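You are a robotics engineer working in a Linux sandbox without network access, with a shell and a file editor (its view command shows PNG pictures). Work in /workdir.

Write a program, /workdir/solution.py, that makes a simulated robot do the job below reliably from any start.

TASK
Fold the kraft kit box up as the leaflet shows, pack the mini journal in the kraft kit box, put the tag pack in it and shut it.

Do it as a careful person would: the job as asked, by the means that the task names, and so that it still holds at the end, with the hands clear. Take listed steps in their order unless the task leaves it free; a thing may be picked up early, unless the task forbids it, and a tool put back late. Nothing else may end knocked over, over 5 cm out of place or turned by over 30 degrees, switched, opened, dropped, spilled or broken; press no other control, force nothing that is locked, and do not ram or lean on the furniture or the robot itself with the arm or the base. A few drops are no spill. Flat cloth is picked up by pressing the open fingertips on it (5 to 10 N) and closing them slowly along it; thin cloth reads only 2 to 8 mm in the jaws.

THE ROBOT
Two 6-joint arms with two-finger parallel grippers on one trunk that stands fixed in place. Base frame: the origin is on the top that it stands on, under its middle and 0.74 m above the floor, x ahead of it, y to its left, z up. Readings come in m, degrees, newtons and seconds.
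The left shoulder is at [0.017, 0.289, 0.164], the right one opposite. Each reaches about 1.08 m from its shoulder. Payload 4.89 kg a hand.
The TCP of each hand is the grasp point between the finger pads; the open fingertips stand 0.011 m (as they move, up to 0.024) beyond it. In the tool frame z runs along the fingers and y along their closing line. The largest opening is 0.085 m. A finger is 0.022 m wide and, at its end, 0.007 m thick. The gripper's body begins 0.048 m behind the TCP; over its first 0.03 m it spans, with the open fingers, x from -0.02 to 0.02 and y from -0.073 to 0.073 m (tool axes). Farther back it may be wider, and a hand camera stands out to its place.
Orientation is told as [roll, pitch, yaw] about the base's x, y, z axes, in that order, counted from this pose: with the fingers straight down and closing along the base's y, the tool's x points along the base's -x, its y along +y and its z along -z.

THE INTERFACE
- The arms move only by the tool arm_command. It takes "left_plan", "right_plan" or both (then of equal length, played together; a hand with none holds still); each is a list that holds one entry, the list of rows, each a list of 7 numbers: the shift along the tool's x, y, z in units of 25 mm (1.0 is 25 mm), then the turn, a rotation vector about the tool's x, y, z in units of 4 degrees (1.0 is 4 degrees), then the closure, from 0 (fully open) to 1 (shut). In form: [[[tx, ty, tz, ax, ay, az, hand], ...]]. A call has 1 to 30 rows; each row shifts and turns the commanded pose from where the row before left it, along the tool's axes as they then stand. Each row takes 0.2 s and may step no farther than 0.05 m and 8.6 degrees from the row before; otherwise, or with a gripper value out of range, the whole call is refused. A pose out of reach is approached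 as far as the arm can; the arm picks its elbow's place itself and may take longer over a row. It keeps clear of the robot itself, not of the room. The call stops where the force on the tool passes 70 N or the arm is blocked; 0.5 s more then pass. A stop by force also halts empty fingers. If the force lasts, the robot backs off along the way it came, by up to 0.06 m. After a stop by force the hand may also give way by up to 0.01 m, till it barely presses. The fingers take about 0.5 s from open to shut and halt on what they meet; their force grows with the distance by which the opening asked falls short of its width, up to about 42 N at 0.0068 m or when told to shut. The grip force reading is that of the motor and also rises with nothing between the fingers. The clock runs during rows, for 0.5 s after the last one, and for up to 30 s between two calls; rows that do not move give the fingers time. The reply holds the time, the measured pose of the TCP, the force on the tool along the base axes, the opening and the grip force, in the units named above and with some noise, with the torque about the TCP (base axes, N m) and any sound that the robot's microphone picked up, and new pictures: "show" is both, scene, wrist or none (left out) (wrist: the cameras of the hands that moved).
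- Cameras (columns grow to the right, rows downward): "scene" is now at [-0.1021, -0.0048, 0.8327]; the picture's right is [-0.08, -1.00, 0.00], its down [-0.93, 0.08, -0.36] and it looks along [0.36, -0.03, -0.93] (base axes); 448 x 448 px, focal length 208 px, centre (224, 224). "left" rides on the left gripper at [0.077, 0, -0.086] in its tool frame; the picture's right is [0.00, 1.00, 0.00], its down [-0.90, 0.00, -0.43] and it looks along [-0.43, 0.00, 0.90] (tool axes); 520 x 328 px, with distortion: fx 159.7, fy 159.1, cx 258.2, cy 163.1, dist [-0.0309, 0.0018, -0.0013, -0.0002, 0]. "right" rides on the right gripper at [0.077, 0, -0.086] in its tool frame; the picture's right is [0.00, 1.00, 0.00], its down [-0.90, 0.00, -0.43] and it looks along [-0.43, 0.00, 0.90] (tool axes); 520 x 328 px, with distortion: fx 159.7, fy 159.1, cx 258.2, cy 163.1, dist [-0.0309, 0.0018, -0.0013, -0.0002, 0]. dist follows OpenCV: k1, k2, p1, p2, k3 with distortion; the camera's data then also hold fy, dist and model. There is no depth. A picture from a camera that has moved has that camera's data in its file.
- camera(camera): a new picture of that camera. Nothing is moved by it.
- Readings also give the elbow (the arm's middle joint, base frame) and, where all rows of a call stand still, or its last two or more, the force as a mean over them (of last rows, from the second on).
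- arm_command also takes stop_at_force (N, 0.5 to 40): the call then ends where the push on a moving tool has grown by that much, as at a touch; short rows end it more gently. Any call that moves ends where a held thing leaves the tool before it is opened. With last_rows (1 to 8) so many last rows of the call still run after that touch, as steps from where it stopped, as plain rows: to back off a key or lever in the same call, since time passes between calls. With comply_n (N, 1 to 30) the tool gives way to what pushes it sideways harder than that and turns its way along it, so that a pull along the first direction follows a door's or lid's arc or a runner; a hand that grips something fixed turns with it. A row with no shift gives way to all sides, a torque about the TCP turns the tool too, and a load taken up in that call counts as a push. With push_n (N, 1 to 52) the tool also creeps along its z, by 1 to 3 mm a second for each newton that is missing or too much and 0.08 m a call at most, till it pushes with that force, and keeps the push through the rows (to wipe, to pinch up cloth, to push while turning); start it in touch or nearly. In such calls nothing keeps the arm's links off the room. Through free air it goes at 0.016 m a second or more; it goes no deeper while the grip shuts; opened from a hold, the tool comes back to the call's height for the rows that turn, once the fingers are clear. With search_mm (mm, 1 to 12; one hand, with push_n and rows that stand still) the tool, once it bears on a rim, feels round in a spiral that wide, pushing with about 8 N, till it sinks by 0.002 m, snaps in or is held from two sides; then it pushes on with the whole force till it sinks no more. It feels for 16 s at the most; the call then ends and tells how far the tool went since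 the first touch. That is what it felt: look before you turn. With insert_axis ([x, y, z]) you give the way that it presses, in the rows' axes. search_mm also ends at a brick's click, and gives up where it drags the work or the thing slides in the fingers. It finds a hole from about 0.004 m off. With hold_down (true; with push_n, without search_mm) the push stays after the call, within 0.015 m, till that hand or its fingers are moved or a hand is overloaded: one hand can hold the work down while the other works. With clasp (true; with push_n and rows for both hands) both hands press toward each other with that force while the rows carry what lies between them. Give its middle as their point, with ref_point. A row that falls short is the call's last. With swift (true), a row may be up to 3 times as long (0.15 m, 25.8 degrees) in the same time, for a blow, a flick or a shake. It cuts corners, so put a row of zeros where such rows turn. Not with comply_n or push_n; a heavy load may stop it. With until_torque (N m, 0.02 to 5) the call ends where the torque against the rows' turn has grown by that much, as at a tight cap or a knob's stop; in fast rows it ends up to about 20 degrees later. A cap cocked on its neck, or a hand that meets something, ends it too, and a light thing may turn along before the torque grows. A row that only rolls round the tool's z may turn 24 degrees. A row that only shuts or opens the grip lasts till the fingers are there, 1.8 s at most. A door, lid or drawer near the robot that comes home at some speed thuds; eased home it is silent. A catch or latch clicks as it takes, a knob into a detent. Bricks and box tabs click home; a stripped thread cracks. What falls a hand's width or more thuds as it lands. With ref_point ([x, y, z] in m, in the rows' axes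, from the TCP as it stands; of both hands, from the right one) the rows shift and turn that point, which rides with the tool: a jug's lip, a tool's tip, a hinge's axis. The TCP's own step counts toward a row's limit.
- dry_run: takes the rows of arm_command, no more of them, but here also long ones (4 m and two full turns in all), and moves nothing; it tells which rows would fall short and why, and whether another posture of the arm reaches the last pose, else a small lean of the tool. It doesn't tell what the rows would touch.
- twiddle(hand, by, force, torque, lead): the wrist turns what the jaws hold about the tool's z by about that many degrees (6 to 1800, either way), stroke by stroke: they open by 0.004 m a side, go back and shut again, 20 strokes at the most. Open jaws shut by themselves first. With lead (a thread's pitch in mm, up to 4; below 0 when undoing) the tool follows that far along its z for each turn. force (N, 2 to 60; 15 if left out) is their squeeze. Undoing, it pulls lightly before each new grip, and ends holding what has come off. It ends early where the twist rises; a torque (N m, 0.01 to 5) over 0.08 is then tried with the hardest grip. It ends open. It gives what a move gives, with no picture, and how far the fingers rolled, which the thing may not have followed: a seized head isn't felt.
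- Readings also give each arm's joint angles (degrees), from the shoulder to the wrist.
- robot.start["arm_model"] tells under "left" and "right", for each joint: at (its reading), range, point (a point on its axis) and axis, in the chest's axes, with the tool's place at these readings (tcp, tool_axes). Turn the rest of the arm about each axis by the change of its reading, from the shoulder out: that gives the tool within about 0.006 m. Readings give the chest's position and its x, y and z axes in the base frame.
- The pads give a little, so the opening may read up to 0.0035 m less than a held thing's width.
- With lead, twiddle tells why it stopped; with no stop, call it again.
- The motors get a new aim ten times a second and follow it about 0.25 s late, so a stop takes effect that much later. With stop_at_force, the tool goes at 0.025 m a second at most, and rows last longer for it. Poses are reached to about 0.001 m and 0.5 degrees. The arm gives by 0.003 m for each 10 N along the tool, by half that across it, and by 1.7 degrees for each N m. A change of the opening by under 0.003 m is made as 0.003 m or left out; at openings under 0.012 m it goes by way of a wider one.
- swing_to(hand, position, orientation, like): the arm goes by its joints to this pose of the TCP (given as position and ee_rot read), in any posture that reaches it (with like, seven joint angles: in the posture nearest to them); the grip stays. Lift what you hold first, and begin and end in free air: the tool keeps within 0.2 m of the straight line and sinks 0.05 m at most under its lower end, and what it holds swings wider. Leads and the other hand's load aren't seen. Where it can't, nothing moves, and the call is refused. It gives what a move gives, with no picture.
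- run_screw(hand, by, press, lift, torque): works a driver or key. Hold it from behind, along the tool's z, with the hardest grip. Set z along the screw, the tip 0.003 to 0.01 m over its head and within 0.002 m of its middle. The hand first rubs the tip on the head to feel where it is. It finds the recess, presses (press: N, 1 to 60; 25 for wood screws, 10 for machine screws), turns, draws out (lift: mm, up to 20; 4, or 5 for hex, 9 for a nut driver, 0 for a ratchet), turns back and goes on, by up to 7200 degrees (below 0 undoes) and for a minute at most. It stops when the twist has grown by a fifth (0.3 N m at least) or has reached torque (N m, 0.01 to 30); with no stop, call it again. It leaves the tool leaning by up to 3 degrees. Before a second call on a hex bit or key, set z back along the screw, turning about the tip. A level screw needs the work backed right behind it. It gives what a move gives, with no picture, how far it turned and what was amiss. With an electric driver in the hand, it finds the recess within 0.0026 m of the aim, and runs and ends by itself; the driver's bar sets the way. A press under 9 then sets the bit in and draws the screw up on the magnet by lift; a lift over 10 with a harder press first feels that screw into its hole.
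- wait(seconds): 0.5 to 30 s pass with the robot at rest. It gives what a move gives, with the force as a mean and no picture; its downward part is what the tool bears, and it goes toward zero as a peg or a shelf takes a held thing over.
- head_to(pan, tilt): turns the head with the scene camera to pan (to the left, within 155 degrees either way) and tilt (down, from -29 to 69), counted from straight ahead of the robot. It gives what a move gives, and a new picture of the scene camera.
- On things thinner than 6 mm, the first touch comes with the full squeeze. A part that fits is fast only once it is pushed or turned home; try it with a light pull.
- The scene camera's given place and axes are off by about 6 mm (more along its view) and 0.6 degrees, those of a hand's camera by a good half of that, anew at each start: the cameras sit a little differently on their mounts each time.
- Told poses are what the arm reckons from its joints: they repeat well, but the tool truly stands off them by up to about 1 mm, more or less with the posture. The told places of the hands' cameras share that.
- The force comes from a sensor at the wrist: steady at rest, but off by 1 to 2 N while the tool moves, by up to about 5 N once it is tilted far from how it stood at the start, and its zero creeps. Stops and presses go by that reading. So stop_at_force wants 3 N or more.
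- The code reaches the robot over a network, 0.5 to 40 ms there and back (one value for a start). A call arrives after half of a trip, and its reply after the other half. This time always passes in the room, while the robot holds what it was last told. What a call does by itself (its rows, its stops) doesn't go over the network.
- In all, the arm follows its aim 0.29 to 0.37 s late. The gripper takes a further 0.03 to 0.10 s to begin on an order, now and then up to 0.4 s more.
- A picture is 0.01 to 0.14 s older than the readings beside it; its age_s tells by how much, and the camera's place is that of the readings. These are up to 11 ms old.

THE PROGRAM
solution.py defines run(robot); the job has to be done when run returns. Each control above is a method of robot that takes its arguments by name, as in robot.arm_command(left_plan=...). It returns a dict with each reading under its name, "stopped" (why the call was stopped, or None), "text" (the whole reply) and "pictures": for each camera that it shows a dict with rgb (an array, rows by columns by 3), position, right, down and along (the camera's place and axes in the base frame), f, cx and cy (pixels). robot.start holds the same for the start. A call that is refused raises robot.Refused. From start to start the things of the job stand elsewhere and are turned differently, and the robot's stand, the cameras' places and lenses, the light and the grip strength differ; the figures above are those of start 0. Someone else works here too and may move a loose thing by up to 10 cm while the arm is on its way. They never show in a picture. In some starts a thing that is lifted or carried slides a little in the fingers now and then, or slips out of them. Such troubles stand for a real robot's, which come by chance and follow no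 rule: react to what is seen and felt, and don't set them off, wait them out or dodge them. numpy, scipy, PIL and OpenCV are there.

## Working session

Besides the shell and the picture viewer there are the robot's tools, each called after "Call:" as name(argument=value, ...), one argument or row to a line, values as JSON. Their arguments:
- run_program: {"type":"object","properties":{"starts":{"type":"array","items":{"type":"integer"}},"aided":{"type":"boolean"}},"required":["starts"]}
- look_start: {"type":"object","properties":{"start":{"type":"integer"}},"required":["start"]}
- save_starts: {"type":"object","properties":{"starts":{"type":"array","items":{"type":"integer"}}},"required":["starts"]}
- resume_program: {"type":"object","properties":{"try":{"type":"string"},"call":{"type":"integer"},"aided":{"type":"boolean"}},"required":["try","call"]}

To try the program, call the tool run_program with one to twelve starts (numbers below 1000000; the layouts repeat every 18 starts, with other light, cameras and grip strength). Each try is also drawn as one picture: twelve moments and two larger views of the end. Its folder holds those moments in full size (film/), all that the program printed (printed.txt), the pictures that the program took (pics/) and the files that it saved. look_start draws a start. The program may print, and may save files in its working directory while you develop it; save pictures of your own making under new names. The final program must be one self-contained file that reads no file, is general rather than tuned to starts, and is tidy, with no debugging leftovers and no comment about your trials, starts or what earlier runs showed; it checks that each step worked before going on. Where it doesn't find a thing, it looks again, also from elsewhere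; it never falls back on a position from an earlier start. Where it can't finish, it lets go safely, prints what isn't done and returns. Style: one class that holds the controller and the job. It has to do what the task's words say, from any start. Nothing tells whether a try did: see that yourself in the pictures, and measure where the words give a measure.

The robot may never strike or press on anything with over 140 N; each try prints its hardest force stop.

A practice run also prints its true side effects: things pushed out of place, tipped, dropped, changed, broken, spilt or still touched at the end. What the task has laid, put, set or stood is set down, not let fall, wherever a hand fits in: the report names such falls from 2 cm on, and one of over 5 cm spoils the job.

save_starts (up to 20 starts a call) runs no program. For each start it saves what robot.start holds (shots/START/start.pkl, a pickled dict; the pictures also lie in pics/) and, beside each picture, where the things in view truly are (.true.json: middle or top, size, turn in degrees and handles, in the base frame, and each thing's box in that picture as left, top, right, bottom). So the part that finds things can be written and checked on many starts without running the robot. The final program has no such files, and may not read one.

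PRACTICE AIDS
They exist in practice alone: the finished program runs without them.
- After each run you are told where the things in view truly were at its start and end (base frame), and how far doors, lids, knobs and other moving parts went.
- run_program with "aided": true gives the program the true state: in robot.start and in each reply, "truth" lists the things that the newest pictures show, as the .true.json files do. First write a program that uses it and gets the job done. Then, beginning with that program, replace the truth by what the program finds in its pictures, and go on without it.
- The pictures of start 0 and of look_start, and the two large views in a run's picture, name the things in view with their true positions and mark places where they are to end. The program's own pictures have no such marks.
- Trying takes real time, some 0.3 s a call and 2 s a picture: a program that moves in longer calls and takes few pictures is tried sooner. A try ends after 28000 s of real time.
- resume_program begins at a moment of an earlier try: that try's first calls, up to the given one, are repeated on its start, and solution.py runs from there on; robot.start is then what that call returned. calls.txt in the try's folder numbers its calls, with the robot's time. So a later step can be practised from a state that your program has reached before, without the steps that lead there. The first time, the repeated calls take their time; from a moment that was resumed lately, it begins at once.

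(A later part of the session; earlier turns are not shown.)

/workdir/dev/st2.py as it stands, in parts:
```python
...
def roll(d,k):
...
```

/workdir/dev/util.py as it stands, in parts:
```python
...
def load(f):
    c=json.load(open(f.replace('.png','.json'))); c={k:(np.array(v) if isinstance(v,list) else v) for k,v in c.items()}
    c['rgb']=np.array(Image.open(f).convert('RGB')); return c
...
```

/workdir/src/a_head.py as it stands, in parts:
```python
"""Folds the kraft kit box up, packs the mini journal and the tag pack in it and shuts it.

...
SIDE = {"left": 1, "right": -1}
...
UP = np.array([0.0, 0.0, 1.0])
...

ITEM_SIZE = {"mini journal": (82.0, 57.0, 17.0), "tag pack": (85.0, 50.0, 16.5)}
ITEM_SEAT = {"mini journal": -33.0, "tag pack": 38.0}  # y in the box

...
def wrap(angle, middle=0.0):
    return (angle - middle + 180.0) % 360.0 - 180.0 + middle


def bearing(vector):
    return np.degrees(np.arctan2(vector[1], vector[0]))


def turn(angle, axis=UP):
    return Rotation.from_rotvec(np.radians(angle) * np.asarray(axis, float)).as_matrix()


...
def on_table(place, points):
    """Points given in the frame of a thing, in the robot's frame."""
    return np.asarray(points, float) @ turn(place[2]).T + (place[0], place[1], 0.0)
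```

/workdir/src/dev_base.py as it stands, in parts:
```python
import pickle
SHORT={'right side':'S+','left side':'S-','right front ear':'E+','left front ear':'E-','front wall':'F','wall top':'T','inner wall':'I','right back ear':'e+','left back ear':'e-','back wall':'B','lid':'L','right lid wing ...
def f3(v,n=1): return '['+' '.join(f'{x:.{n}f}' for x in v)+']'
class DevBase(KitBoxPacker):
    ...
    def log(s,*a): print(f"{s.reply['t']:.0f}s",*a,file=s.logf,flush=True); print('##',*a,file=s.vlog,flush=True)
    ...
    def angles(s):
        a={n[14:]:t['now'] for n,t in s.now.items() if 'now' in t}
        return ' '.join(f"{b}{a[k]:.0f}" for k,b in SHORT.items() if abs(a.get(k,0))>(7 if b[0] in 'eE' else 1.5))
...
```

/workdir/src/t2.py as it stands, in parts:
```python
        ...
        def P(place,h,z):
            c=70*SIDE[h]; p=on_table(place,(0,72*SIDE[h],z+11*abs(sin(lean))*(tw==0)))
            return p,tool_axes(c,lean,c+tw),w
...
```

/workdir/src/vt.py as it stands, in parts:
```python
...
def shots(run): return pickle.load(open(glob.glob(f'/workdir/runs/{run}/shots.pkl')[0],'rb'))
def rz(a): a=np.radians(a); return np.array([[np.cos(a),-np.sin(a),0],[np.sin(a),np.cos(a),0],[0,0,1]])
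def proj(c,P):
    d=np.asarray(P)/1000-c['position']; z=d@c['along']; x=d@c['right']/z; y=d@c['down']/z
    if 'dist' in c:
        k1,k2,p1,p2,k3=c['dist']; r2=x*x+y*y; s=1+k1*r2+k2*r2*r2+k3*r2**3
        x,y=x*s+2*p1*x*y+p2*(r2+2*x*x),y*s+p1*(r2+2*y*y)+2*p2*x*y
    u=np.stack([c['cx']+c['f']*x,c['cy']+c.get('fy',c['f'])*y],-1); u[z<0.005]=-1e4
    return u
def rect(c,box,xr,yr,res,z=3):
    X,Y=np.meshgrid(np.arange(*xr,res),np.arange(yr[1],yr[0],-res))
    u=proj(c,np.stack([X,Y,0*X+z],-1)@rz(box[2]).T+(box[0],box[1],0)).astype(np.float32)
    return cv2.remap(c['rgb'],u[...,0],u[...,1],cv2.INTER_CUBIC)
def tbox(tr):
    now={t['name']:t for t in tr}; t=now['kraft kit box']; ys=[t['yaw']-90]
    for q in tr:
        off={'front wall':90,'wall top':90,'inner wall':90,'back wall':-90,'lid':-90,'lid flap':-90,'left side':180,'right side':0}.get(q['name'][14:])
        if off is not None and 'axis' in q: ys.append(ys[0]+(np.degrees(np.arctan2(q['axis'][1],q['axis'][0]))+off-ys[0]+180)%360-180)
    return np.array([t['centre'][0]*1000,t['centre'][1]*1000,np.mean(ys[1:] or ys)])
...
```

View /workdir/z.png

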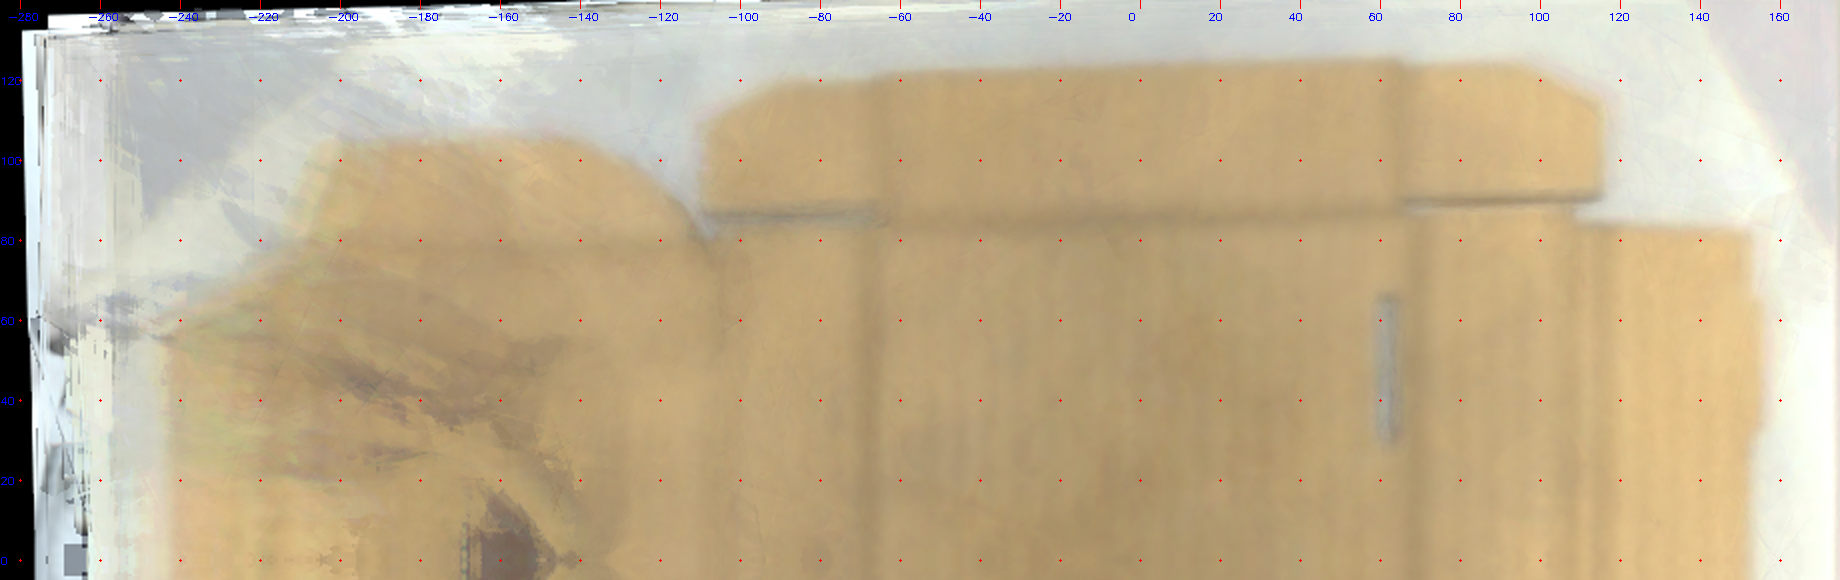

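```bash
cd /workdir/src; cat > a2_model.py <<'E'
# ------------------------------------------------------------------------ the shapes of the things

CARD = 3.0
# Each panel of the flat blank: what it hangs on, and its corners anticlockwise, the crease first.
# A name with "left" has a mirror image, "right".
BLANK = {
    "base": (None, [(-69, -86.5), (69, -86.5), (69, 86.5), (-69, 86.5)]),
    "left side": ("base", [(-65.7, 86.5), (65.7, 86.5), (65.7, 125.5), (-65.7, 125.5)]),
    "left front ear": ("left side", [(65.7, 124), (65.7, 90), (114.5, 90), (114.5, 113), (96, 124)]),
    "left back ear": ("left side", [(-65.7, 90), (-65.7, 124), (-96, 124), (-114.5, 113), (-114.5, 90)]),
    "front wall": ("base", [(69, 88), (69, -88), (108, -88), (108, 88)]),
    "wall top": ("front wall", [(108, 84), (108, -84), (115, -84), (115, 84)]),
    "inner wall": ("wall top", [(115, 83), (115, -83), (152, -83), (152, -63), (154.5, -62), (154.5, -32),
                                (152, -31), (152, 31), (154.5, 32), (154.5, 62), (152, 63), (152, 83)]),
    "back wall": ("base", [(-69, -88), (-69, 88), (-108, 88), (-108, -88)]),
    "lid": ("back wall", [(-108, -82), (-108, 82), (-236, 82), (-236, -82)]),
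    "left wing": ("lid", [(-227, 81.8), (-112, 81.8), (-122, 98), (-133, 107), (-146, 113), (-218, 113)]),
    "flap": ("lid", [(-236, -78), (-236, 78), (-266.5, 64), (-266.5, -64)]),
}
BLANK.update({name.replace("left", "right"): (parent.replace("left", "right"),
                                              [(x, -y) for x, y in corners[1::-1] + corners[:1:-1]])
              for name, (parent, corners) in list(BLANK.items()) if "left" in name})
CREASES = [name for name in BLANK if name != "base"]

BOX = "kraft kit box"
ITEM_SIZE = {"mini journal": (82.0, 57.0, 17.0), "tag pack": (85.0, 50.0, 16.5)}
# Colours as log(red / green) and log(blue / green), counted from the grey of the table.
COLOUR = {BOX: (0.2, -0.38), "mini journal": (0.5, -0.35), "tag pack": (-0.25, -0.15)}


def dotted(corners, spacing=6.0):
    corners = np.array(corners, float)
    return np.vstack([np.linspace(start, end, int(np.ceil(np.linalg.norm(end - start) / spacing)), endpoint=False)
                      for start, end in zip(corners, np.roll(corners, -1, axis=0))])


FLAT_RIMS = {name: dotted([(x, y, CARD / 2) for x, y in corners]) for name, (_, corners) in BLANK.items()}


def box_faces(folds):
    """Each panel's rim and half its thickness as a vector, with the creases at these angles."""
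    placed = {}
    for name, (parent, corners) in BLANK.items():
        if parent is None:
            placed[name] = (np.eye(3), np.zeros(3))
            continue
        start, end = (np.array([*corner, CARD / 2]) for corner in corners[:2])
        fold = turn(folds.get(name, 0.0), (end - start) / np.linalg.norm(end - start))
        axes, origin = placed[parent]
        placed[name] = (axes @ fold, origin + axes @ (start - fold @ start))
    return [(FLAT_RIMS[name] @ axes.T + origin, axes[:, 2] * CARD / 2) for name, (axes, origin) in placed.items()]


def item_faces(name, level=0.0):
    length, width, height = ITEM_SIZE[name]
    low = np.array([(-length, -width, 0), (length, -width, 0), (length, width, 0), (-length, width, 0)]) / 2 + level * UP
    high = low + height * UP
    faces = [low, high] + [(low[n - 1], low[n], high[n], high[n - 1]) for n in range(4)]
    return [(dotted(face, 4.0), np.zeros(3)) for face in faces]


# ------------------------------------------------------------------------ pictures

class View:
    """A picture with its camera, and the colours in it counted from the table's grey."""

    def __init__(self, camera, picture):
        self.camera, self.picture = camera, picture
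        self.rgb = picture["rgb"].astype(np.float32) + 3
        soft = cv2.GaussianBlur(self.rgb, (0, 0), 0.8)
        chroma = np.log(soft[..., ::2] / soft[..., 1:2])
        self.lit = soft.max(axis=2) > 0.2 * np.percentile(soft, 95)
        grey = np.zeros(2)
        for limit in (0.2, 0.12, 0.06):
            near = (np.linalg.norm(chroma - grey, axis=2) < limit) & (soft[..., 1] > np.percentile(soft, 40))
            grey = np.median(chroma[near], axis=0) if near.any() else grey
        self.rgb[..., ::2] /= np.exp(grey).astype(np.float32)
        self.chroma = (chroma - grey).astype(np.float32)

    def project(self, points, mount_error):
        picture = self.picture
        axes = np.array([picture["right"], picture["down"], picture["along"]]).T
        local = (points - np.multiply(picture["position"], 1000)) @ axes - mount_error[:3]
        local = local @ Rotation.from_rotvec(np.radians(mount_error[3:])).as_matrix()
        depth = np.maximum(local[..., 2], 1.0)
        x, y = np.clip(local[..., 0] / depth, -2.5, 2.5), np.clip(local[..., 1] / depth, -2.5, 2.5)
        k1, k2, p1, p2, k3 = picture.get("dist", np.zeros(5))
        r2 = x * x + y * y
        scale = 1 + r2 * (k1 + r2 * (k2 + r2 * k3))
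        return np.stack([picture["cx"] + picture["f"] * (x * scale + 2 * p1 * x * y + p2 * (r2 + 2 * x * x)),
                         picture["cy"] + picture.get("fy", picture["f"]) * (y * scale + p1 * (r2 + 2 * y * y) + 2 * p2 * x * y)],
                        axis=-1)

    @staticmethod
    def read(image, pixels):
        pixels = pixels.astype(np.float32)
        return cv2.remap(image.astype(np.float32), pixels[..., 0], pixels[..., 1], cv2.INTER_LINEAR)

    def likeness(self, colour, spread):
        return np.exp(-0.5 * ((self.chroma - colour) ** 2).sum(axis=2) / spread ** 2) * self.lit

    def outline_matches(self, faces, mount_error, colour, reach):
        """Pairs the rim points that stand out against the table with the edges seen near them.

        Gives how many there are in sight and, for those that have an edge within reach, their
        numbers, the face of the card that shows, the outward direction and the edge's pixel.
        """
        rims = [self.project(rim, mount_error) for rim, _ in faces]
        covered = np.zeros(self.lit.shape, np.uint8)
        for rim in rims:
            cv2.fillPoly(covered, [np.round(rim * 16).astype(np.int32)], 1, shift=4)
        points, halves = rim_points(faces)
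        along = np.vstack([np.roll(rim, -1, axis=0) - rim for rim in rims])
        outward = along[:, ::-1] * (1, -1) / (np.linalg.norm(along, axis=1, keepdims=True) + 1e-9)
        pixels = self.project(points, mount_error)
        probes = self.read(covered, pixels[:, None] + outward[:, None] * np.array([-2.5, -1.5, 1.5, 2.5])[:, None])
        sense = probes[:, :2].mean(axis=1) - probes[:, 2:].mean(axis=1)
        outward *= np.sign(sense)[:, None]
        face = np.sign(((self.project(points + halves, mount_error) - pixels) * outward).sum(axis=1))
        pixels = self.project(points + face[:, None] * halves, mount_error)

        steps = np.arange(-reach - 4, reach + 4.1, 0.5)
        lines = pixels[:, None] + outward[:, None] * steps[:, None]
        colour = np.array(colour)
        tint = np.clip(self.read(self.chroma @ (colour / (colour @ colour)), lines), -0.2, 1.0)
        lit = self.read(self.lit, lines)
        inner, outer, clear = (np.lib.stride_tricks.sliding_window_view(values, 17, axis=1)[..., part].mean(axis=2)
                               for values, part in ((tint, slice(0, 7)), (tint, slice(10, 17)), (lit, slice(0, 17))))
        fall = (inner - outer) * (clear > 0.95)
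        best = np.argmax(fall - 0.15 * np.abs(steps[8:-8]) / reach, axis=1)
        rows = np.arange(len(best))
        in_sight = (np.abs(sense) > 0.6) & (clear[:, 2 * reach] > 0.95)
        found = np.flatnonzero(in_sight & (fall[rows, best] > 0.45) & (outer[rows, best] < 0.3))

        # Colour in excess of grey mixes linearly across a blurred edge, whatever shadow lies there.
        excess = self.read((self.rgb[..., ::2] - self.rgb[..., 1:2]) @ colour, lines)[found]
        excess = np.take_along_axis(excess, best[found, None] + np.arange(17), axis=1)
        full, empty = excess[:, :4].mean(axis=1), excess[:, -4:].mean(axis=1)
        share = (excess[:, 4:-4].mean(axis=1) - empty) / np.maximum(full - empty, 1e-3)
        offset = steps[best[found] + 8] + 4.5 * (np.clip(share, 0, 1) - 0.5)
        return in_sight.sum(), found, face[found], outward[found], pixels[found] + outward[found] * offset[:, None]


def rim_points(faces):
    return (np.vstack([(rim + np.roll(rim, -1, axis=0)) / 2 for rim, _ in faces]),
            np.vstack([np.tile(half, (len(rim), 1)) for rim, half in faces]))


def placed_faces(place, faces):
    return [(on_table(place, rim), turn(place[2]) @ half) for rim, half in faces]


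def fit_outline(views, scene_of, guess, doubt, colour, reaches):
    """The numbers near a guess with which a model's outline best meets the edges in the views.

    scene_of gives the model's faces and the cameras' mount errors for these numbers. Also
    tells what share of the outline in sight lies on an edge, and how many points that is.
    """
    guess, doubt = np.array(guess, float), np.array(doubt, float)
    shift = np.zeros(len(guess))

    def misses(shift, matches):
        faces, mount_error = scene_of(guess + shift * doubt)
        points, halves = rim_points(faces)
        return np.concatenate([
            ((view.project(points[found] + face[:, None] * halves[found], mount_error[view.camera]) - edges) * outward).sum(axis=1)
            for view, (_, found, face, outward, edges) in zip(views, matches)])

    def softened(shift, matches, scale):
        miss = misses(shift, matches) / scale
        return np.concatenate([np.sign(miss) * np.sqrt(np.log1p(miss ** 2)), shift])

    for reach in reaches:
        faces, mount_error = scene_of(guess + shift * doubt)
        matches = [view.outline_matches(faces, mount_error[view.camera], colour, reach) for view in views]
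        shift = least_squares(softened, shift, args=(matches, max(0.7, reach / 4)), max_nfev=8).x
    good = int((np.abs(misses(shift, matches)) < 1.2).sum())
    return guess + shift * doubt, good / max(1, sum(match[0] for match in matches)), good


def search_table(views, mount_error, name, faces):
    """The place on the table that looks most like this thing with table round it, and how well (to 1)."""
    cell = 4.0
    top = max(rim[:, 2].max() for rim, _ in faces)
    grid = np.stack(np.meshgrid(np.arange(-300, 650, cell), np.arange(-650, 650, cell), top), axis=-1)[:, :, 0]
    seen = np.zeros(grid.shape[:2] + (3,), np.float32)
    for view in views:
        kinds = np.dstack([view.likeness(COLOUR[name], 0.13), view.likeness((0, 0), 0.09), view.lit])
        seen += view.read(kinds, view.project(grid, mount_error[view.camera]))
    thing, table = (seen[..., n] / np.maximum(seen[..., 2], 1.0) for n in (0, 1))
    half = int(max(np.linalg.norm(rim[:, :2], axis=1).max() for rim, _ in faces) / cell) + 7
    best = (-1.0, None)
    for heading in np.arange(-180.0, 180.0, 4.0) if name == BOX else np.arange(-90.0, 90.0, 7.5):
        inside = np.zeros((2 * half + 1, 2 * half + 1), np.uint8)
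        for rim, _ in faces:
            cv2.fillPoly(inside, [np.round(on_table((0, 0, heading), rim)[:, :2] / cell + half).astype(np.int32)], 1)
        ring = cv2.dilate(inside, np.ones((9, 9))) - cv2.dilate(inside, np.ones((3, 3)))
        fill, surround = (cv2.filter2D(image, -1, (part / part.sum()).astype(np.float32), borderType=cv2.BORDER_CONSTANT)
                          for image, part in ((thing, inside), (table - thing, ring)))
        score = np.sqrt(np.clip(fill, 0, 1) * np.clip(surround, 0, 1))
        spot = np.unravel_index(np.argmax(score), score.shape)
        best = max(best, (float(score[spot]), (*grid[spot][:2], heading)))
    return np.array(best[1]), best[0]


E
python3 - <<'E'
s=open('a_head.py').read()
s=s.replace('''ITEM_SIZE = {"mini journal": (82.0, 57.0, 17.0), "tag pack": (85.0, 50.0, 16.5)}\n''','')
open('a_head.py','w').write(s)
E
cat > v1.py <<'E'
from vt import *
import time
exec(open('a_head.py').read()+open('a2_model.py').read())
Z6={c:np.zeros(6) for c in('left','right','scene')}
for run in ('033_start1','033_start4','033_start11','033_start13','033_start14','033_start15'):
    S=shots(run); V=[View(s['cam'],s['pic']) for s in S if s['tag']=='survey']; tr=sum([s['truth'] for s in S if s['tag']=='survey'],[]); T={t['name']:t for t in tr}
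    t0=time.time(); p,sc=search_table(V,Z6,BOX,box_faces({})); out=f"{run} box {np.round(p-tbox(tr))} {sc:.2f} {time.time()-t0:.1f}s"
    for n in ITEM_SIZE:
        p,sc=search_table(V,Z6,n,item_faces(n)); t=T[n]; out+=f" | {np.round(p[:2]-np.array(t['centre'][:2])*1000)} {(p[2]-t['yaw'])%180-90:.0f} {sc:.2f}"
        v=V[0 if p[1]>0 else 1]; u=v.project(on_table(p,item_faces(n)[1][0]*(.85,.8,1)),np.zeros(6)); out+=str(np.round(np.median(v.read(v.chroma,u[None])[0],0),2))
    v=V[0]; u=v.project(on_table(tbox(tr),box_faces({})[0][0]*.7),np.zeros(6)); out+=str(np.round(np.median(v.read(v.chroma,u[None])[0],0),2))
    print(out)
    C=[s for s in S if s['tag']=='calib']; V=[View(s['cam'],s['pic']) for s in C]; tb=tbox(C[0]['truth']); flat=box_faces({})
    t0=time.time()
    x,sh,n=fit_outline(V,lambda x:(placed_faces(x[:3],flat),{'left':x[3:9],'right':x[9:]}),[*(tb+(5,-4,2)),*np.zeros(12)],[10,10,4]+[3,3,3,.5,.5,.5]*2,COLOUR[BOX],(12,6,3,2))
    print('   ',np.round(x[:3]-tb,2),np.round(x[3:9],1),np.round(x[9:],1),f'{sh:.2f}',n,f'{time.time()-t0:.1f}s')
    pickle.dump(x,open(f'/tmp/cal_{run}.pkl','wb'))
E
python3 v1.py
```

```text
033_start1 box [11. -8. -1.] 0.69 0.9s | [-3. -1.] 0 0.23[ 0.27 -0.21] | [-3. -5.] -0 0.60[-0.13 -0.07][ 0.17 -0.28]
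    [ 0.65 -0.68  0.31] [-0.6  1.   4.3 -0.3  0.5  0.1] [ 3.5 -0.2 -5.2 -0.1 -0.2  0.2] 0.83 1265 0.7s
033_start4 box [-7.  0. -0.] 0.66 0.9s | [ 0. 11.] 5 0.28[ 0.2  -0.21] | [ 2. -4.] 2 0.59[-0.13 -0.08][ 0.16 -0.26]
    [ 0.68  0.18 -0.01] [-0.3  1.6 -4.4 -0.2  0.2  0.1] [ 0.4 -0.9 -4.  -0.2 -0.1  0.6] 0.82 1268 0.7s
033_start11 box [ 9. -1. -3.] 0.64 0.9s | [ 0. -1.] -4 0.26[ 0.28 -0.23] | [ 2. -6.] 4 0.58[-0.1  -0.08][ 0.16 -0.25]
    [ 1.11 -0.65  0.02] [ 1.1  0.7  2.  -0.5  0.1  0.2] [ 2.2 -1.6 -5.4 -0.2 -0.2  0.2] 0.82 1260 0.7s
033_start13 box [  4.   2. 357.] 0.68 0.8s | [4. 1.] 4 0.26[ 0.17 -0.18] | [-3.  2.] 0 0.63[-0.15 -0.08][ 0.16 -0.26]
    [ 0.73 -0.2  -0.19] [ 1.5 -2.2 -1.6 -0.3  0.9 -0.1] [-0.8 -0.1  3.2 -0.3  0.3 -0.9] 0.78 1240 0.8s
033_start14 box [-1.  0.  1.] 0.74 0.9s | [-3.  4.] 0 0.30[ 0.27 -0.23] | [-7. -1.] -0 0.65[-0.15 -0.12][ 0.16 -0.27]
    [0.34 0.26 0.43] [ 0.6  4.9  7.9  0.  -0.3  0. ] [ 3.3  1.8  2.3  0.2 -0.5  0.1] 0.80 1227 0.9s
033_start15 box [-1. -5. -0.] 0.57 0.9s | [-2. -6.] 2 0.25[ 0.25 -0.21] | [ -2. -11.] 2 0.58[-0.14 -0.1 ][ 0.16 -0.23]
    [ 0.99 -0.41 -0.41] [1.5 0.3 5.1 0.  0.4 0.4] [ 1.2  3.6 -7.3  0.1  0.   0. ] 0.80 1242 0.8s
```

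```bash
cd /workdir/src; sed -i 's/^COLOUR = .*/COLOUR = {BOX: (0.16, -0.26), "mini journal": (0.3, -0.24), "tag pack": (-0.15, -0.09)}/' a2_model.py; cat > v2.py <<'E'
from vt import *
exec(open('a_head.py').read()+open('a2_model.py').read())
flat=box_faces({}); ims=[]; res={}
for run in ('033_start1','033_start4','033_start11','033_start13','033_start14','033_start15'):
    S=shots(run); C=[s for s in S if s['tag']=='calib']; V=[View(s['cam'],s['pic']) for s in C]; tb=tbox(C[0]['truth'])
    x,sh,n=fit_outline(V,lambda x:(placed_faces(x[:3],flat),{'left':x[3:9],'right':x[9:]}),[*tb,*np.zeros(12)],[10,10,4]+[3,3,5,.5,.5,.5]*2,COLOUR[BOX],(12,6,3,2))
    print('   ',np.round(x[:3]-tb,2),np.round(x[3:9],1),np.round(x[9:],1),f'{sh:.2f}',n)
    pickle.dump(x,open(f'/tmp/cal_{run}.pkl','wb'))
    X,Y=np.meshgrid(np.arange(-285,175,.5),np.arange(140,-140.1,-.5)); P=on_table(x[:3],np.stack([X,Y,0*X+3],-1))
    for v in V:
        m=x[3:9] if v.camera=='left' else x[9:]; u=v.project(P,m); im=v.read(v.rgb,u); d=np.linalg.norm(P-np.multiply(v.picture['position'],1000),axis=2)
        im=np.clip(np.log((im[...,0]+1)/(im[...,2]+1))/.42,0,1); im[(v.read(v.lit,u)<.99)|(d>340)]=np.nan; ims+=[im,im[::-1]]
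im=np.nan_to_num(np.nanmedian(ims,0))[:290]; im=cv2.resize(im,None,fx=2,fy=2,interpolation=cv2.INTER_CUBIC)
im=np.dstack([np.clip(im*200,0,255)]*3).astype(np.uint8)
for n,(_,c) in BLANK.items(): cv2.polylines(im,[np.round(np.array([((x+285)*4+.5,(140-y)*4+.5) for x,y in c])*16).astype(np.int32)],True,(255,0,0),1,16,4)
for x in range(-280,175,20): cv2.putText(im,str(x),((x+285)*4-12,20),0,.35,(0,255,255))
for y in range(0,140,20):
    cv2.putText(im,str(y),(0,(140-y)*4+4),0,.35,(0,255,255))
    for x in range(-280,175,20): cv2.circle(im,((x+285)*4,(140-y)*4),1,(0,255,255),-1)
Image.fromarray(im).save('../z.png')
E
python3 v2.py 2>/dev/null
```

```text
    [ 0.6  -0.68  0.31] [-0.6  1.1  4.3 -0.2  0.4  0.1] [ 3.5 -0.1 -5.2 -0.1 -0.2  0.2] 0.84 1286
    [ 0.71  0.2  -0.02] [-0.3  1.6 -4.4 -0.1  0.2  0.2] [ 0.4 -1.2 -4.1 -0.3 -0.1  0.6] 0.84 1310
    [ 1.06 -0.64 -0.02] [ 1.1  0.8  2.1 -0.4  0.1  0.2] [ 2.3 -1.7 -5.4 -0.3 -0.2  0.2] 0.84 1294
    [ 0.67 -0.19 -0.18] [ 1.4 -2.3 -1.6 -0.3  0.9 -0.1] [-0.9  0.1  3.2 -0.2  0.3 -1. ] 0.79 1251
    [0.32 0.26 0.41] [ 0.6  4.9  8.   0.  -0.4  0. ] [ 3.2  1.7  2.3  0.2 -0.5  0.1] 0.80 1226
    [ 0.98 -0.41 -0.42] [1.5 0.3 5.1 0.  0.3 0.4] [ 1.2  3.5 -7.3  0.1  0.   0. ] 0.84 1301
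```

View /workdir/z.png

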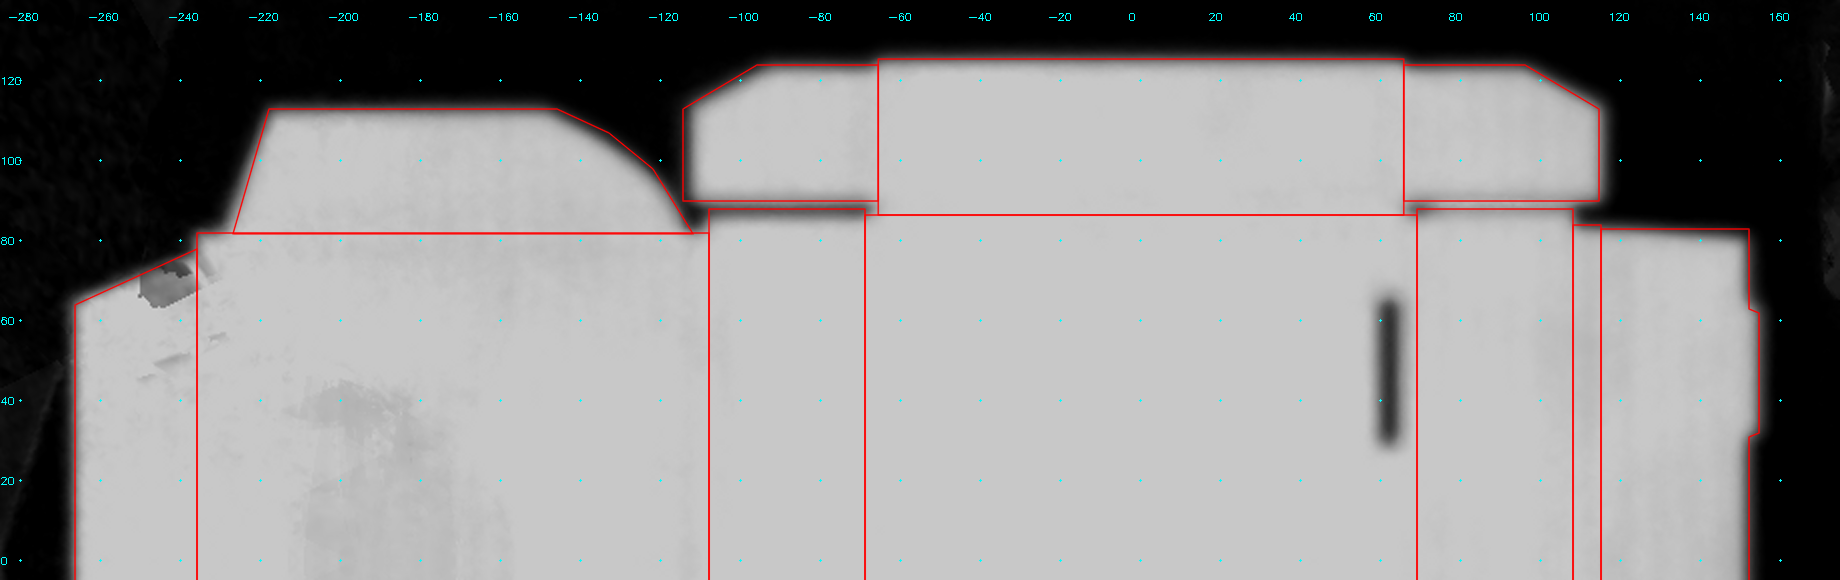

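```bash
cd /workdir/src; cat > v3.py <<'E'
from vt import *
import json,collections
exec(open('a_head.py').read()+open('a2_model.py').read())
acc=collections.defaultdict(list)
trs=[sum([json.load(open(f))['things'] for f in glob.glob(d+'/pics/*.true.json')],[]) for d in glob.glob('/workdir/shots/*')]
trs+=[sum([s['truth'] for s in shots(r) if s['tag']=='calib'],[]) for r in ('033_start1','033_start4','033_start11','033_start13','033_start14','033_start15')]
for tr in trs:
    b=tbox(tr)
    for t in {t['name']:t for t in tr}.values():
        if 'pivot' in t:
            f=lambda p:(np.array(p)*1000-(b[0],b[1],0))@rz(b[2])
            c,p=f(t['centre']),f(t['pivot']); n=t['name'][14:]
            if n.startswith('left'): c[1]*=-1; p[1]*=-1
            acc[n.replace('left ','').replace('right ','')].append([*c[:2],*p[:2]])
for n,v in acc.items(): print(n,len(v),np.round(np.mean(v,0),1))
flat=box_faces({}); res=collections.defaultdict(list)
seg=[(n,i) for n,(_,c) in BLANK.items() for i in range(len(c)) for _ in range(int(np.ceil(np.linalg.norm(np.subtract(c[i],c[(i+1)%len(c)]))/6)))]
for run in ('033_start1','033_start4','033_start11','033_start13','033_start14','033_start15'):
    S=shots(run); C=[s for s in S if s['tag']=='calib']; V=[View(s['cam'],s['pic']) for s in C]; tb=tbox(C[0]['truth'])
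    x,sh,n=fit_outline(V,lambda x:(placed_faces(x[:3],flat),{'left':x[3:9],'right':x[9:]}),[*tb,*np.zeros(12)],[10,10,4]+[3,3,5,.5,.5,.5]*2,COLOUR[BOX],(12,6,3,2))
    print('   ',np.round(x[:3]-tb,2),np.round(x[3:9],1),np.round(x[9:],1),f'{sh:.2f}',n); pickle.dump(x,open(f'/tmp/cal_{run}.pkl','wb'))
    F=placed_faces(x[:3],flat); P,H=rim_points(F)
    T=np.vstack([np.roll(r,-1,0)-r for r,_ in F]); N=np.cross(T,UP); N/=np.linalg.norm(N,axis=1,keepdims=True)
    for v in V:
        m=x[3:9] if v.camera=='left' else x[9:]; _,fo,fa,ou,ed=v.outline_matches(F,m,COLOUR[BOX],3)
        Q=P[fo]+fa[:,None]*H[fo]; u=v.project(Q,m); sc=((v.project(Q+N[fo],m)-u)*ou).sum(1); r=((ed-u)*ou).sum(1)/sc
        for i,a,k in zip(fo,r,sc):
            if k>.45:
                n,j=seg[i]; c=BLANK[n][1]; key=(n.replace('left ','').replace('right ',''),tuple(sorted([(c[j][0],abs(c[j][1])),(c[(j+1)%len(c)][0],abs(c[(j+1)%len(c)][1]))]))); res[key].append(a)
for k,v in res.items():
    if len(v)>15: print(k,len(v),f'{np.median(v):.2f} {np.median(np.abs(v-np.median(v)))*1.5:.2f}')
E
python3 v3.py
```

```text
inner wall 26 [134.    0.  114.8  -0. ]
wall top 25 [1.117e+02 1.000e-01 1.079e+02 0.000e+00]
front ear 41 [ 89.9 106.   65.6 106.7]
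front wall 24 [88.7 -0.  69.   0.1]
side 23 [-1.000e-01  1.062e+02 -0.000e+00  8.660e+01]
back ear 17 [-88.1 105.8 -65.6 106.7]
back wall 8 [-88.7  -0.4 -68.8  -0.4]
lid wing 13 [-174.5   96.5 -172.2   82.1]
lid flap 2 [-251.2    0.9 -235.9    1. ]
lid 6 [-1.722e+02 -2.000e-01 -1.080e+02 -1.000e-01]
    [ 0.6  -0.68  0.31] [-0.6  1.1  4.3 -0.2  0.4  0.1] [ 3.5 -0.1 -5.2 -0.1 -0.2  0.2] 0.84 1286
    [ 0.71  0.2  -0.02] [-0.3  1.6 -4.4 -0.1  0.2  0.2] [ 0.4 -1.2 -4.1 -0.3 -0.1  0.6] 0.84 1310
    [ 1.06 -0.64 -0.02] [ 1.1  0.8  2.1 -0.4  0.1  0.2] [ 2.3 -1.7 -5.4 -0.3 -0.2  0.2] 0.84 1294
    [ 0.67 -0.19 -0.18] [ 1.4 -2.3 -1.6 -0.3  0.9 -0.1] [-0.9  0.1  3.2 -0.2  0.3 -1. ] 0.79 1251
    [0.32 0.26 0.41] [ 0.6  4.9  8.   0.  -0.4  0. ] [ 3.2  1.7  2.3  0.2 -0.5  0.1] 0.80 1226
    [ 0.98 -0.41 -0.42] [1.5 0.3 5.1 0.  0.3 0.4] [ 1.2  3.5 -7.3  0.1  0.   0. ] 0.84 1301
('side', ((-65.7, 125.5), (65.7, 125.5))) 1723 0.02 0.25
('front ear', ((65.7, 90), (114.5, 90))) 30 -1.00 0.47
('front ear', ((114.5, 90), (114.5, 113))) 284 1.08 0.40
('front ear', ((96, 124), (114.5, 113))) 240 0.36 0.48
('front ear', ((65.7, 124), (96, 124))) 448 -0.26 0.24
('back ear', ((-96, 124), (-65.7, 124))) 428 -0.34 0.36
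('back ear', ((-114.5, 113), (-96, 124))) 238 -0.97 0.59
('back ear', ((-114.5, 90), (-114.5, 113))) 222 -1.92 0.55
('wall top', ((108, 84), (115, 84))) 83 -0.93 0.66
('inner wall', ((115, 83), (152, 83))) 525 -0.55 0.94
('inner wall', ((152, 63), (152, 83))) 185 -0.19 0.48
('inner wall', ((152, 63), (154.5, 62))) 57 0.85 0.40
('inner wall', ((154.5, 32), (154.5, 62))) 257 0.17 0.28
('inner wall', ((152, 31), (152, 31))) 298 -0.20 0.32
('inner wall', ((152, 31), (154.5, 32))) 54 0.14 0.28
('wing', ((-133, 107), (-122, 98))) 192 -1.89 0.52
('wing', ((-146, 113), (-133, 107))) 169 -1.69 0.43
('wing', ((-218, 113), (-146, 113))) 530 -0.14 0.27
('wing', ((-227, 81.8), (-218, 113))) 152 1.24 1.02
('flap', ((-266.5, 64), (-236, 78))) 137 0.48 0.62
('wing', ((-122, 98), (-112, 81.8))) 111 -1.36 1.15
('back wall', ((-108, 88), (-108, 88))) 18 0.19 0.58
('lid', ((-236, 82), (-108, 82))) 93 0.54 0.58
('lid', ((-236, 82), (-236, 82))) 23 0.55 0.43
('back ear', ((-114.5, 90), (-65.7, 90))) 27 -1.17 0.67
('front wall', ((108, 88), (108, 88))) 42 0.46 0.25
('flap', ((-266.5, 64), (-266.5, 64))) 200 0.32 0.24
```

```bash
cd /workdir/src; python3 - <<'E'
s=open('a2_model.py').read()
a=s.index('    "left front ear"'); b=s.index('}\nBLANK.update')
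s=s[:a]+'''    "left front ear": ("left side", [(65.7, 123.7), (65.7, 91), (116.2, 91), (116.2, 113), (97, 123.7)]),
    "left back ear": ("left side", [(-65.7, 91), (-65.7, 123.7), (-94, 123.7), (-112, 113), (-112, 91)]),
    "front wall": ("base", [(69, 88), (69, -88), (108, -88), (108, 88)]),
    "wall top": ("front wall", [(108, 83.3), (108, -83.3), (115, -83.3), (115, 83.3)]),
    "inner wall": ("wall top", [(115, 83.3), (115, -83.3), (152.5, -81.3), (152.5, -64), (155.4, -62), (155.4, -32),
                                (152.5, -30), (152.5, 30), (155.4, 32), (155.4, 62), (152.5, 64), (152.5, 81.3)]),
    "back wall": ("base", [(-69, -88), (-69, 88), (-108, 88), (-108, -88)]),
    "lid": ("back wall", [(-108, -82), (-108, 82), (-236, 82), (-236, -82)]),
    "left wing": ("lid", [(-228.5, 82), (-112, 82), (-122, 96), (-134, 106.3), (-150, 112.9), (-217.5, 112.9)]),
    "flap": ("lid", [(-236, -78.5), (-236, 78.5), (-266.2, 64.5), (-266.2, -64.5)]),
'''+s[b:]
open('a2_model.py','w').write(s)
E
python3 v3.py | tail -n +11 | sed 's/[()]//g'; cat > v4.py <<'E'
from vt import *
exec(open('a_head.py').read()+open('a2_model.py').read())
ims=[]
for run in ('033_start1','033_start4','033_start11','033_start13','033_start14','033_start15'):
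    for s in shots(run):
        if s['tag']=='item':
            im=rect(s['pic'],(310,280*SIDE[s['cam']],0),(-70,70),(-70,70),.6,17); ims.append(im)
grid(ims,7)
E
python3 v4.py
```

```text
    [-0.17 -0.57  0.34] [-0.   0.9  4.5 -0.3  0.4  0.1] [ 2.9 -0.4 -5.2 -0.1 -0.1  0.2] 0.83 1316
    [ 0.11 -0.21  0.06] [-0.1  1.1 -4.4 -0.2  0.1  0.1] [ 0.5 -1.  -4.  -0.3 -0.1  0.5] 0.83 1335
    [ 0.26 -0.58 -0.04] [ 1.8  0.8  2.3 -0.4 -0.1  0.3] [ 2.1 -1.8 -5.3 -0.3 -0.2  0.3] 0.84 1347
    [ 0.91 -0.19 -0.22] [ 2.  -1.9 -1.4 -0.3  0.8 -0.1] [-0.9 -0.3  3.3 -0.3  0.3 -0.9] 0.84 1349
    [-0.36  0.63  0.22] [ 1.3  4.6  8.  -0.  -0.5  0.1] [ 2.7  0.9  2.4  0.1 -0.4  0.2] 0.80 1279
    [ 0.19 -0.2  -0.42] [ 2.3 -0.2  5.2 -0.1  0.3  0.3] [ 0.5  3.2 -7.3  0.1  0.1  0.1] 0.85 1364
'side', -65.7, 125.5, 65.7, 125.5 1722 -0.04 0.25
'front ear', 65.7, 91, 116.2, 91 43 -0.00 0.62
'front ear', 116.2, 91, 116.2, 113 281 0.23 0.27
'front ear', 97, 123.7, 116.2, 113 240 0.15 0.32
'front ear', 65.7, 123.7, 97, 123.7 450 -0.10 0.25
'back ear', -94, 123.7, -65.7, 123.7 352 -0.16 0.29
'back ear', -112, 113, -94, 123.7 239 -0.19 0.51
'back ear', -112, 91, -112, 113 240 -0.16 0.42
'wall top', 108, 83.3, 115, 83.3 74 -0.34 0.62
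'inner wall', 115, 83.3, 152.5, 81.3 518 -0.08 0.32
'inner wall', 152.5, 64, 152.5, 81.3 149 -0.05 0.29
'inner wall', 152.5, 64, 155.4, 62 54 0.54 0.23
'inner wall', 155.4, 32, 155.4, 62 258 -0.01 0.23
'inner wall', 152.5, 30, 155.4, 32 67 -0.07 0.22
'inner wall', 152.5, 30, 152.5, 30 272 -0.03 0.26
'wing', -134, 106.3, -122, 96 191 -0.23 0.51
'wing', -150, 112.9, -134, 106.3 169 -0.05 0.37
'wing', -217.5, 112.9, -150, 112.9 523 -0.06 0.25
'wing', -228.5, 82, -217.5, 112.9 151 0.30 0.38
'flap', -266.2, 64.5, -236, 78.5 135 -0.04 0.64
'wing', -122, 96, -112, 82 103 -0.49 1.12
'back wall', -108, 88, -108, 88 18 -0.42 0.64
'lid', -236, 82, -108, 82 92 0.42 0.50
'lid', -236, 82, -236, 82 21 0.13 0.42
'back ear', -112, 91, -65.7, 91 23 0.27 0.12
'front wall', 108, 88, 108, 88 44 1.00 0.34
'flap', -266.2, 64.5, -266.2, 64.5 198 0.19 0.22
```

View /workdir/z.png

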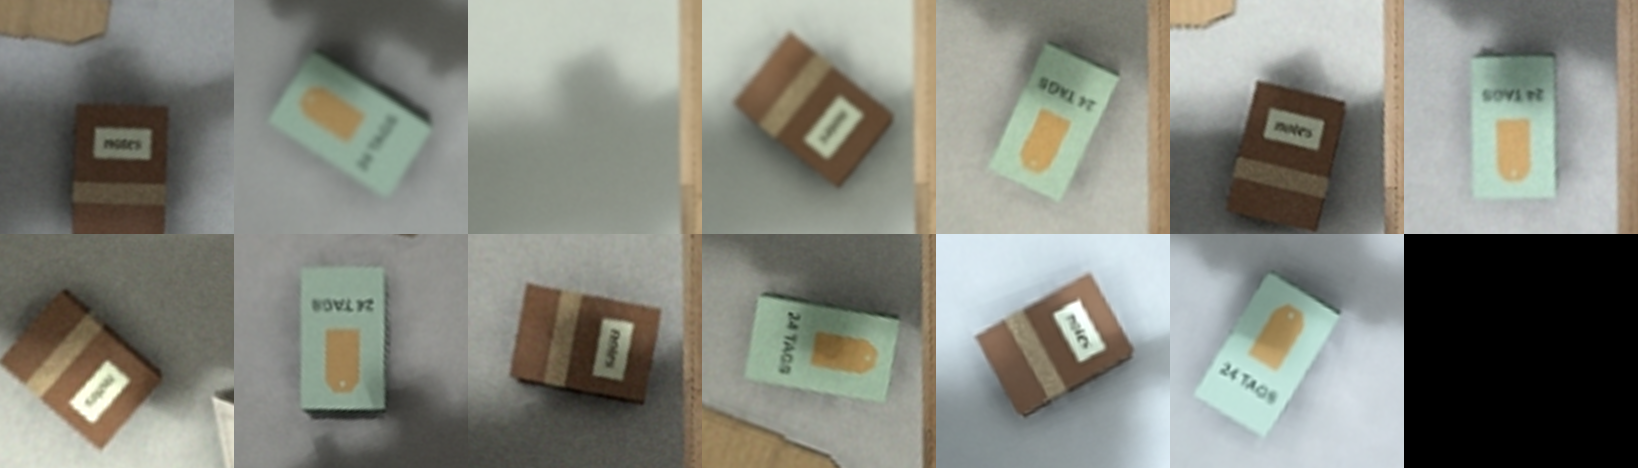

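```bash
cd /workdir/src; cat > v5.py <<'E'
from vt import *
import json
exec(open('a_head.py').read()+open('a2_model.py').read())
import collections
st=collections.defaultdict(list)
def stat(v,T):
    for n,pts in ((BOX,[(x,y,3) for x in(-40,0,40) for y in(-50,0,50)]),('mini journal',[(x,y,17) for x in(-34,34,0) for y in(-18,18)]),('tag pack',[(x,y,16.5) for x in(-30,0,30) for y in(-18,18)])):
        if n in T:
            t=T[n]; pl=(t['centre'][0]*1000,t['centre'][1]*1000,t['yaw']+90); u=v.project(on_table(pl,pts),np.zeros(6))
            if v.read(v.lit,u[None]).min()<.9: continue
            c=np.median(v.read(v.chroma,u[None])[0],0); br=np.median(v.read(v.rgb[...,1],u[None]))/np.percentile(v.rgb[...,1],90)
            st[n,v.camera=='scene'].append((bearing(c),np.linalg.norm(c),br))
for d in glob.glob('/workdir/shots/*'):
    r=pickle.load(open(d+'/start.pkl','rb')); stat(View('scene',r['pictures']['scene']),{t['name']:t for t in json.load(open(d+'/pics/000_scene.true.json'))['things']})
for run in ('033_start1','033_start4','033_start11','033_start13','033_start14','033_start15'):
    for s in shots(run):
        if s['tag'] in('item','survey','rest'): stat(View(s['cam'],s['pic']),{t['name']:t for t in s['truth']})
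for k,v in st.items(): print(k,len(v),np.round(np.percentile(v,[3,15,50,85,97],axis=0).T,2).tolist())
E
python3 v5.py
```

```text
('kraft kit box', True) 28 [[-60.95, -60.09, -59.23, -58.62, -57.41], [0.27, 0.29, 0.3, 0.31, 0.32], [0.72, 0.8, 0.84, 0.87, 0.88]]
('mini journal', True) 28 [[-52.82, -47.74, -42.44, -39.58, -38.03], [0.08, 0.14, 0.23, 0.28, 0.34], [0.3, 0.33, 0.52, 0.58, 0.86]]
('tag pack', True) 28 [[-152.7, -151.06, -148.58, -143.11, -141.63], [0.1, 0.12, 0.13, 0.15, 0.17], [0.72, 0.81, 1.04, 1.13, 1.15]]
('kraft kit box', False) 25 [[-59.62, -58.76, -57.06, -56.06, -55.64], [0.27, 0.28, 0.3, 0.31, 0.34], [0.62, 0.84, 0.86, 0.93, 1.0]]
('mini journal', False) 23 [[-44.1, -42.84, -41.16, -38.51, -37.5], [0.28, 0.31, 0.39, 0.41, 0.43], [0.29, 0.34, 0.41, 0.49, 0.6]]
('tag pack', False) 23 [[-153.52, -152.21, -149.12, -144.64, -122.93], [0.09, 0.13, 0.16, 0.18, 0.2], [0.66, 0.74, 1.1, 1.19, 1.26]]
```

```bash
cd /workdir/src; python3 - <<'E'
s=open('a2_model.py').read()
import re
s=re.sub(r'COLOUR = .*','COLOUR = {BOX: (0.16, -0.255), "mini journal": (0.27, -0.235), "tag pack": (-0.13, -0.078)}',s)
a=s.index('    def likeness'); b=s.index('    def outline_matches')
s=s[:a]+'''    def tint(self, colour):
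        """How much of a colour each pixel has: 0 on the table, 1 on the thing."""
        return np.clip(self.chroma @ colour / np.dot(colour, colour), -0.2, 1.0)

    def likeness(self, colour):
        off_hue = self.chroma @ (-colour[1], colour[0]) / np.linalg.norm(colour)
        return np.clip(2 * self.tint(colour) - 0.7, 0, 1) * np.exp(-0.5 * (off_hue / 0.05) ** 2) * self.lit

    def greyness(self):
        return np.exp(-0.5 * (self.chroma ** 2).sum(axis=2) / 0.07 ** 2) * self.lit

'''+s[b:]
s=s.replace('''        colour = np.array(colour)
        tint = np.clip(self.read(self.chroma @ (colour / (colour @ colour)), lines), -0.2, 1.0)
        lit = self.read(self.lit, lines)
''','''        tint, lit = self.read(self.tint(colour), lines), self.read(self.lit, lines)
''')
s=s.replace("view.likeness(COLOUR[name], 0.13), view.likeness((0, 0), 0.09), view.lit","view.likeness(COLOUR[name]), view.greyness(), view.lit")
open('a2_model.py','w').write(s)
E
cat > v6.py <<'E'
from vt import *
import json
src=open('a_head.py').read()+open('a2_model.py').read()
src=src.replace("        spot = np.unravel_index","        ALL.append(score)\n        spot = np.unravel_index").replace("    return np.array(best[1]), best[0]","    sc=np.max(ALL,0); ALL.clear(); far=np.linalg.norm(grid[...,:2]-best[1][:2],axis=2)>60; i=np.argmax(sc*far); return np.array(best[1]), best[0],(sc*far).max(),grid.reshape(-1,3)[i,:2]")
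ALL=[]; exec(src)
Z6={c:np.zeros(6) for c in('left','right','scene')}
def test(tag,V,tr):
    T={t['name']:t for t in tr}; out=tag
    for n in COLOUR:
        p,sc,s2,w=search_table(V,Z6,n,box_faces({}) if n==BOX else item_faces(n))
        if n not in T: out+=f" | none {sc:.2f}"; continue
        t=T[n]; e=np.linalg.norm(p[:2]-np.array(t['centre'][:2])*1000); out+=f" | {e:.0f} {wrap(p[2]-t['yaw']+90) if n==BOX else (p[2]-t['yaw'])%180-90:.0f} {sc:.2f} ({s2:.2f}{w.astype(int) if s2>.3 else ''})"
    print(out)
for run in ('033_start1','033_start4','033_start11','033_start13','033_start14','033_start15'):
    S=shots(run); test(run,[View(s['cam'],s['pic']) for s in S if s['tag']=='survey'],sum([s['truth'] for s in S if s['tag']=='survey'],[]))
for k in range(18):
    r=pickle.load(open(f'/workdir/shots/{k}/start.pkl','rb')); test(str(k),[View('scene',r['pictures']['scene'])],json.load(open(f'/workdir/shots/{k}/pics/000_scene.true.json'))['things'])
E
python3 v6.py
```

```text
033_start1 | 8 -1 0.84 (0.76[108 -74]) | 3 0 0.68 (0.36[ 228 -354]) | 6 -0 0.74 (0.45[292 126])
033_start4 | 7 0 0.83 (0.76[108 -94]) | 7 5 0.63 (0.38[   8 -622]) | 4 2 0.75 (0.48[240 230])
033_start11 | 9 -3 0.81 (0.74[ 60 -86]) | 1 4 0.68 (0.40[  28 -622]) | 6 -4 0.74 (0.49[188 254])
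033_start13 | 4 -3 0.83 (0.75[268 -66]) | 4 4 0.68 (0.36[100 186]) | 4 0 0.77 (0.41[  40 -194])
033_start14 | 1 1 0.90 (0.78[ 76 166]) | 3 0 0.71 (0.42[  -4 -606]) | 3 -0 0.74 (0.45[124 342])
033_start15 | 5 0 0.82 (0.73[144   6]) | 6 2 0.69 (0.38[-212 -594]) | 11 2 0.71 (0.41[132 250])
0 | 9 -1 0.82 (0.72[ 60 -50]) | 5 -3 0.62 (0.39[ 124 -222]) | 4 -2 0.79 (0.49[220 194])
1 | 11 -1 0.85 (0.77[112 -66]) | 6 0 0.64 (0.33[-200 -306]) | 5 -0 0.80 (0.45[300 130])
2 | 4 0 0.79 (0.74[84 -6]) | 17 -6 0.53 (0.33[ 228 -314]) | 3 2 0.72 (0.40[148 178])
3 | 10 2 0.79 (0.71[68 -6]) | 25 -38 0.51 (0.36[ -24 -622]) | 8 -4 0.74 (0.40[168 202])
4 | 9 0 0.82 (0.75[108 -90]) | 12 5 0.53 (0.36[396 414]) | 8 2 0.78 (0.44[244 242])
5 | 6 1 0.82 (0.75[ 84 -62]) | 6 -0 0.38 (0.37[-128 -622]) | 6 2 0.75 (0.42[108 262])
6 | 8 -1 0.82 (0.73[40 62]) | 9 4 0.66 (0.38[ 204 -634]) | 7 -8 0.74 (0.43[272 250])
7 | 12 0 0.75 (0.65[132 -38]) | 13 -2 0.63 (0.36[ -20 -622]) | 14 -4 0.69 (0.45[212 242])
8 | 12 -1 0.84 (0.72[96 66]) | 10 4 0.69 (0.37[ 220 -622]) | 10 -1 0.80 (0.46[192 370])
9 | 4 -1 0.84 (0.75[64 50]) | 6 6 0.65 (0.33[-240 -230]) | 4 0 0.71 (0.39[152 278])
10 | 1 0 0.76 (0.68[112 -26]) | 11 -35 0.50 (0.38[ 248 -622]) | 6 1 0.77 (0.37[ 84 206])
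11 | 15 1 0.82 (0.73[ 60 -82]) | 5 -4 0.67 (0.37[ 296 -622]) | 12 -4 0.79 (0.47[196 266])
12 | 8 0 0.80 (0.71[140 122]) | 9 -0 0.59 (0.33[  -8 -538]) | 6 0 0.76 (0.44[160 326])
13 | 10 1 0.87 (0.78[272 -62]) | 19 86 0.50 (0.33[444 210]) | 10 0 0.69 (0.41[  44 -186])
14 | 1 1 0.92 (0.81[ 76 166]) | 3 0 0.71 (0.40[ 212 -542]) | 3 -0 0.80 (0.43[120 334])
15 | 6 0 0.81 (0.72[148  10]) | 6 2 0.54 (0.31[440 458]) | 6 2 0.75 (0.46[128 270])
16 | 13 2 0.84 (0.76[100  66]) | 10 -0 0.58 (0.31[-208 -334]) | 17 4 0.68 (0.44[244 234])
17 | 10 1 0.86 (0.74[108  98]) | 6 -1 0.73 (0.33[ -60 -530]) | 10 -2 0.81 (0.45[176 326])
```

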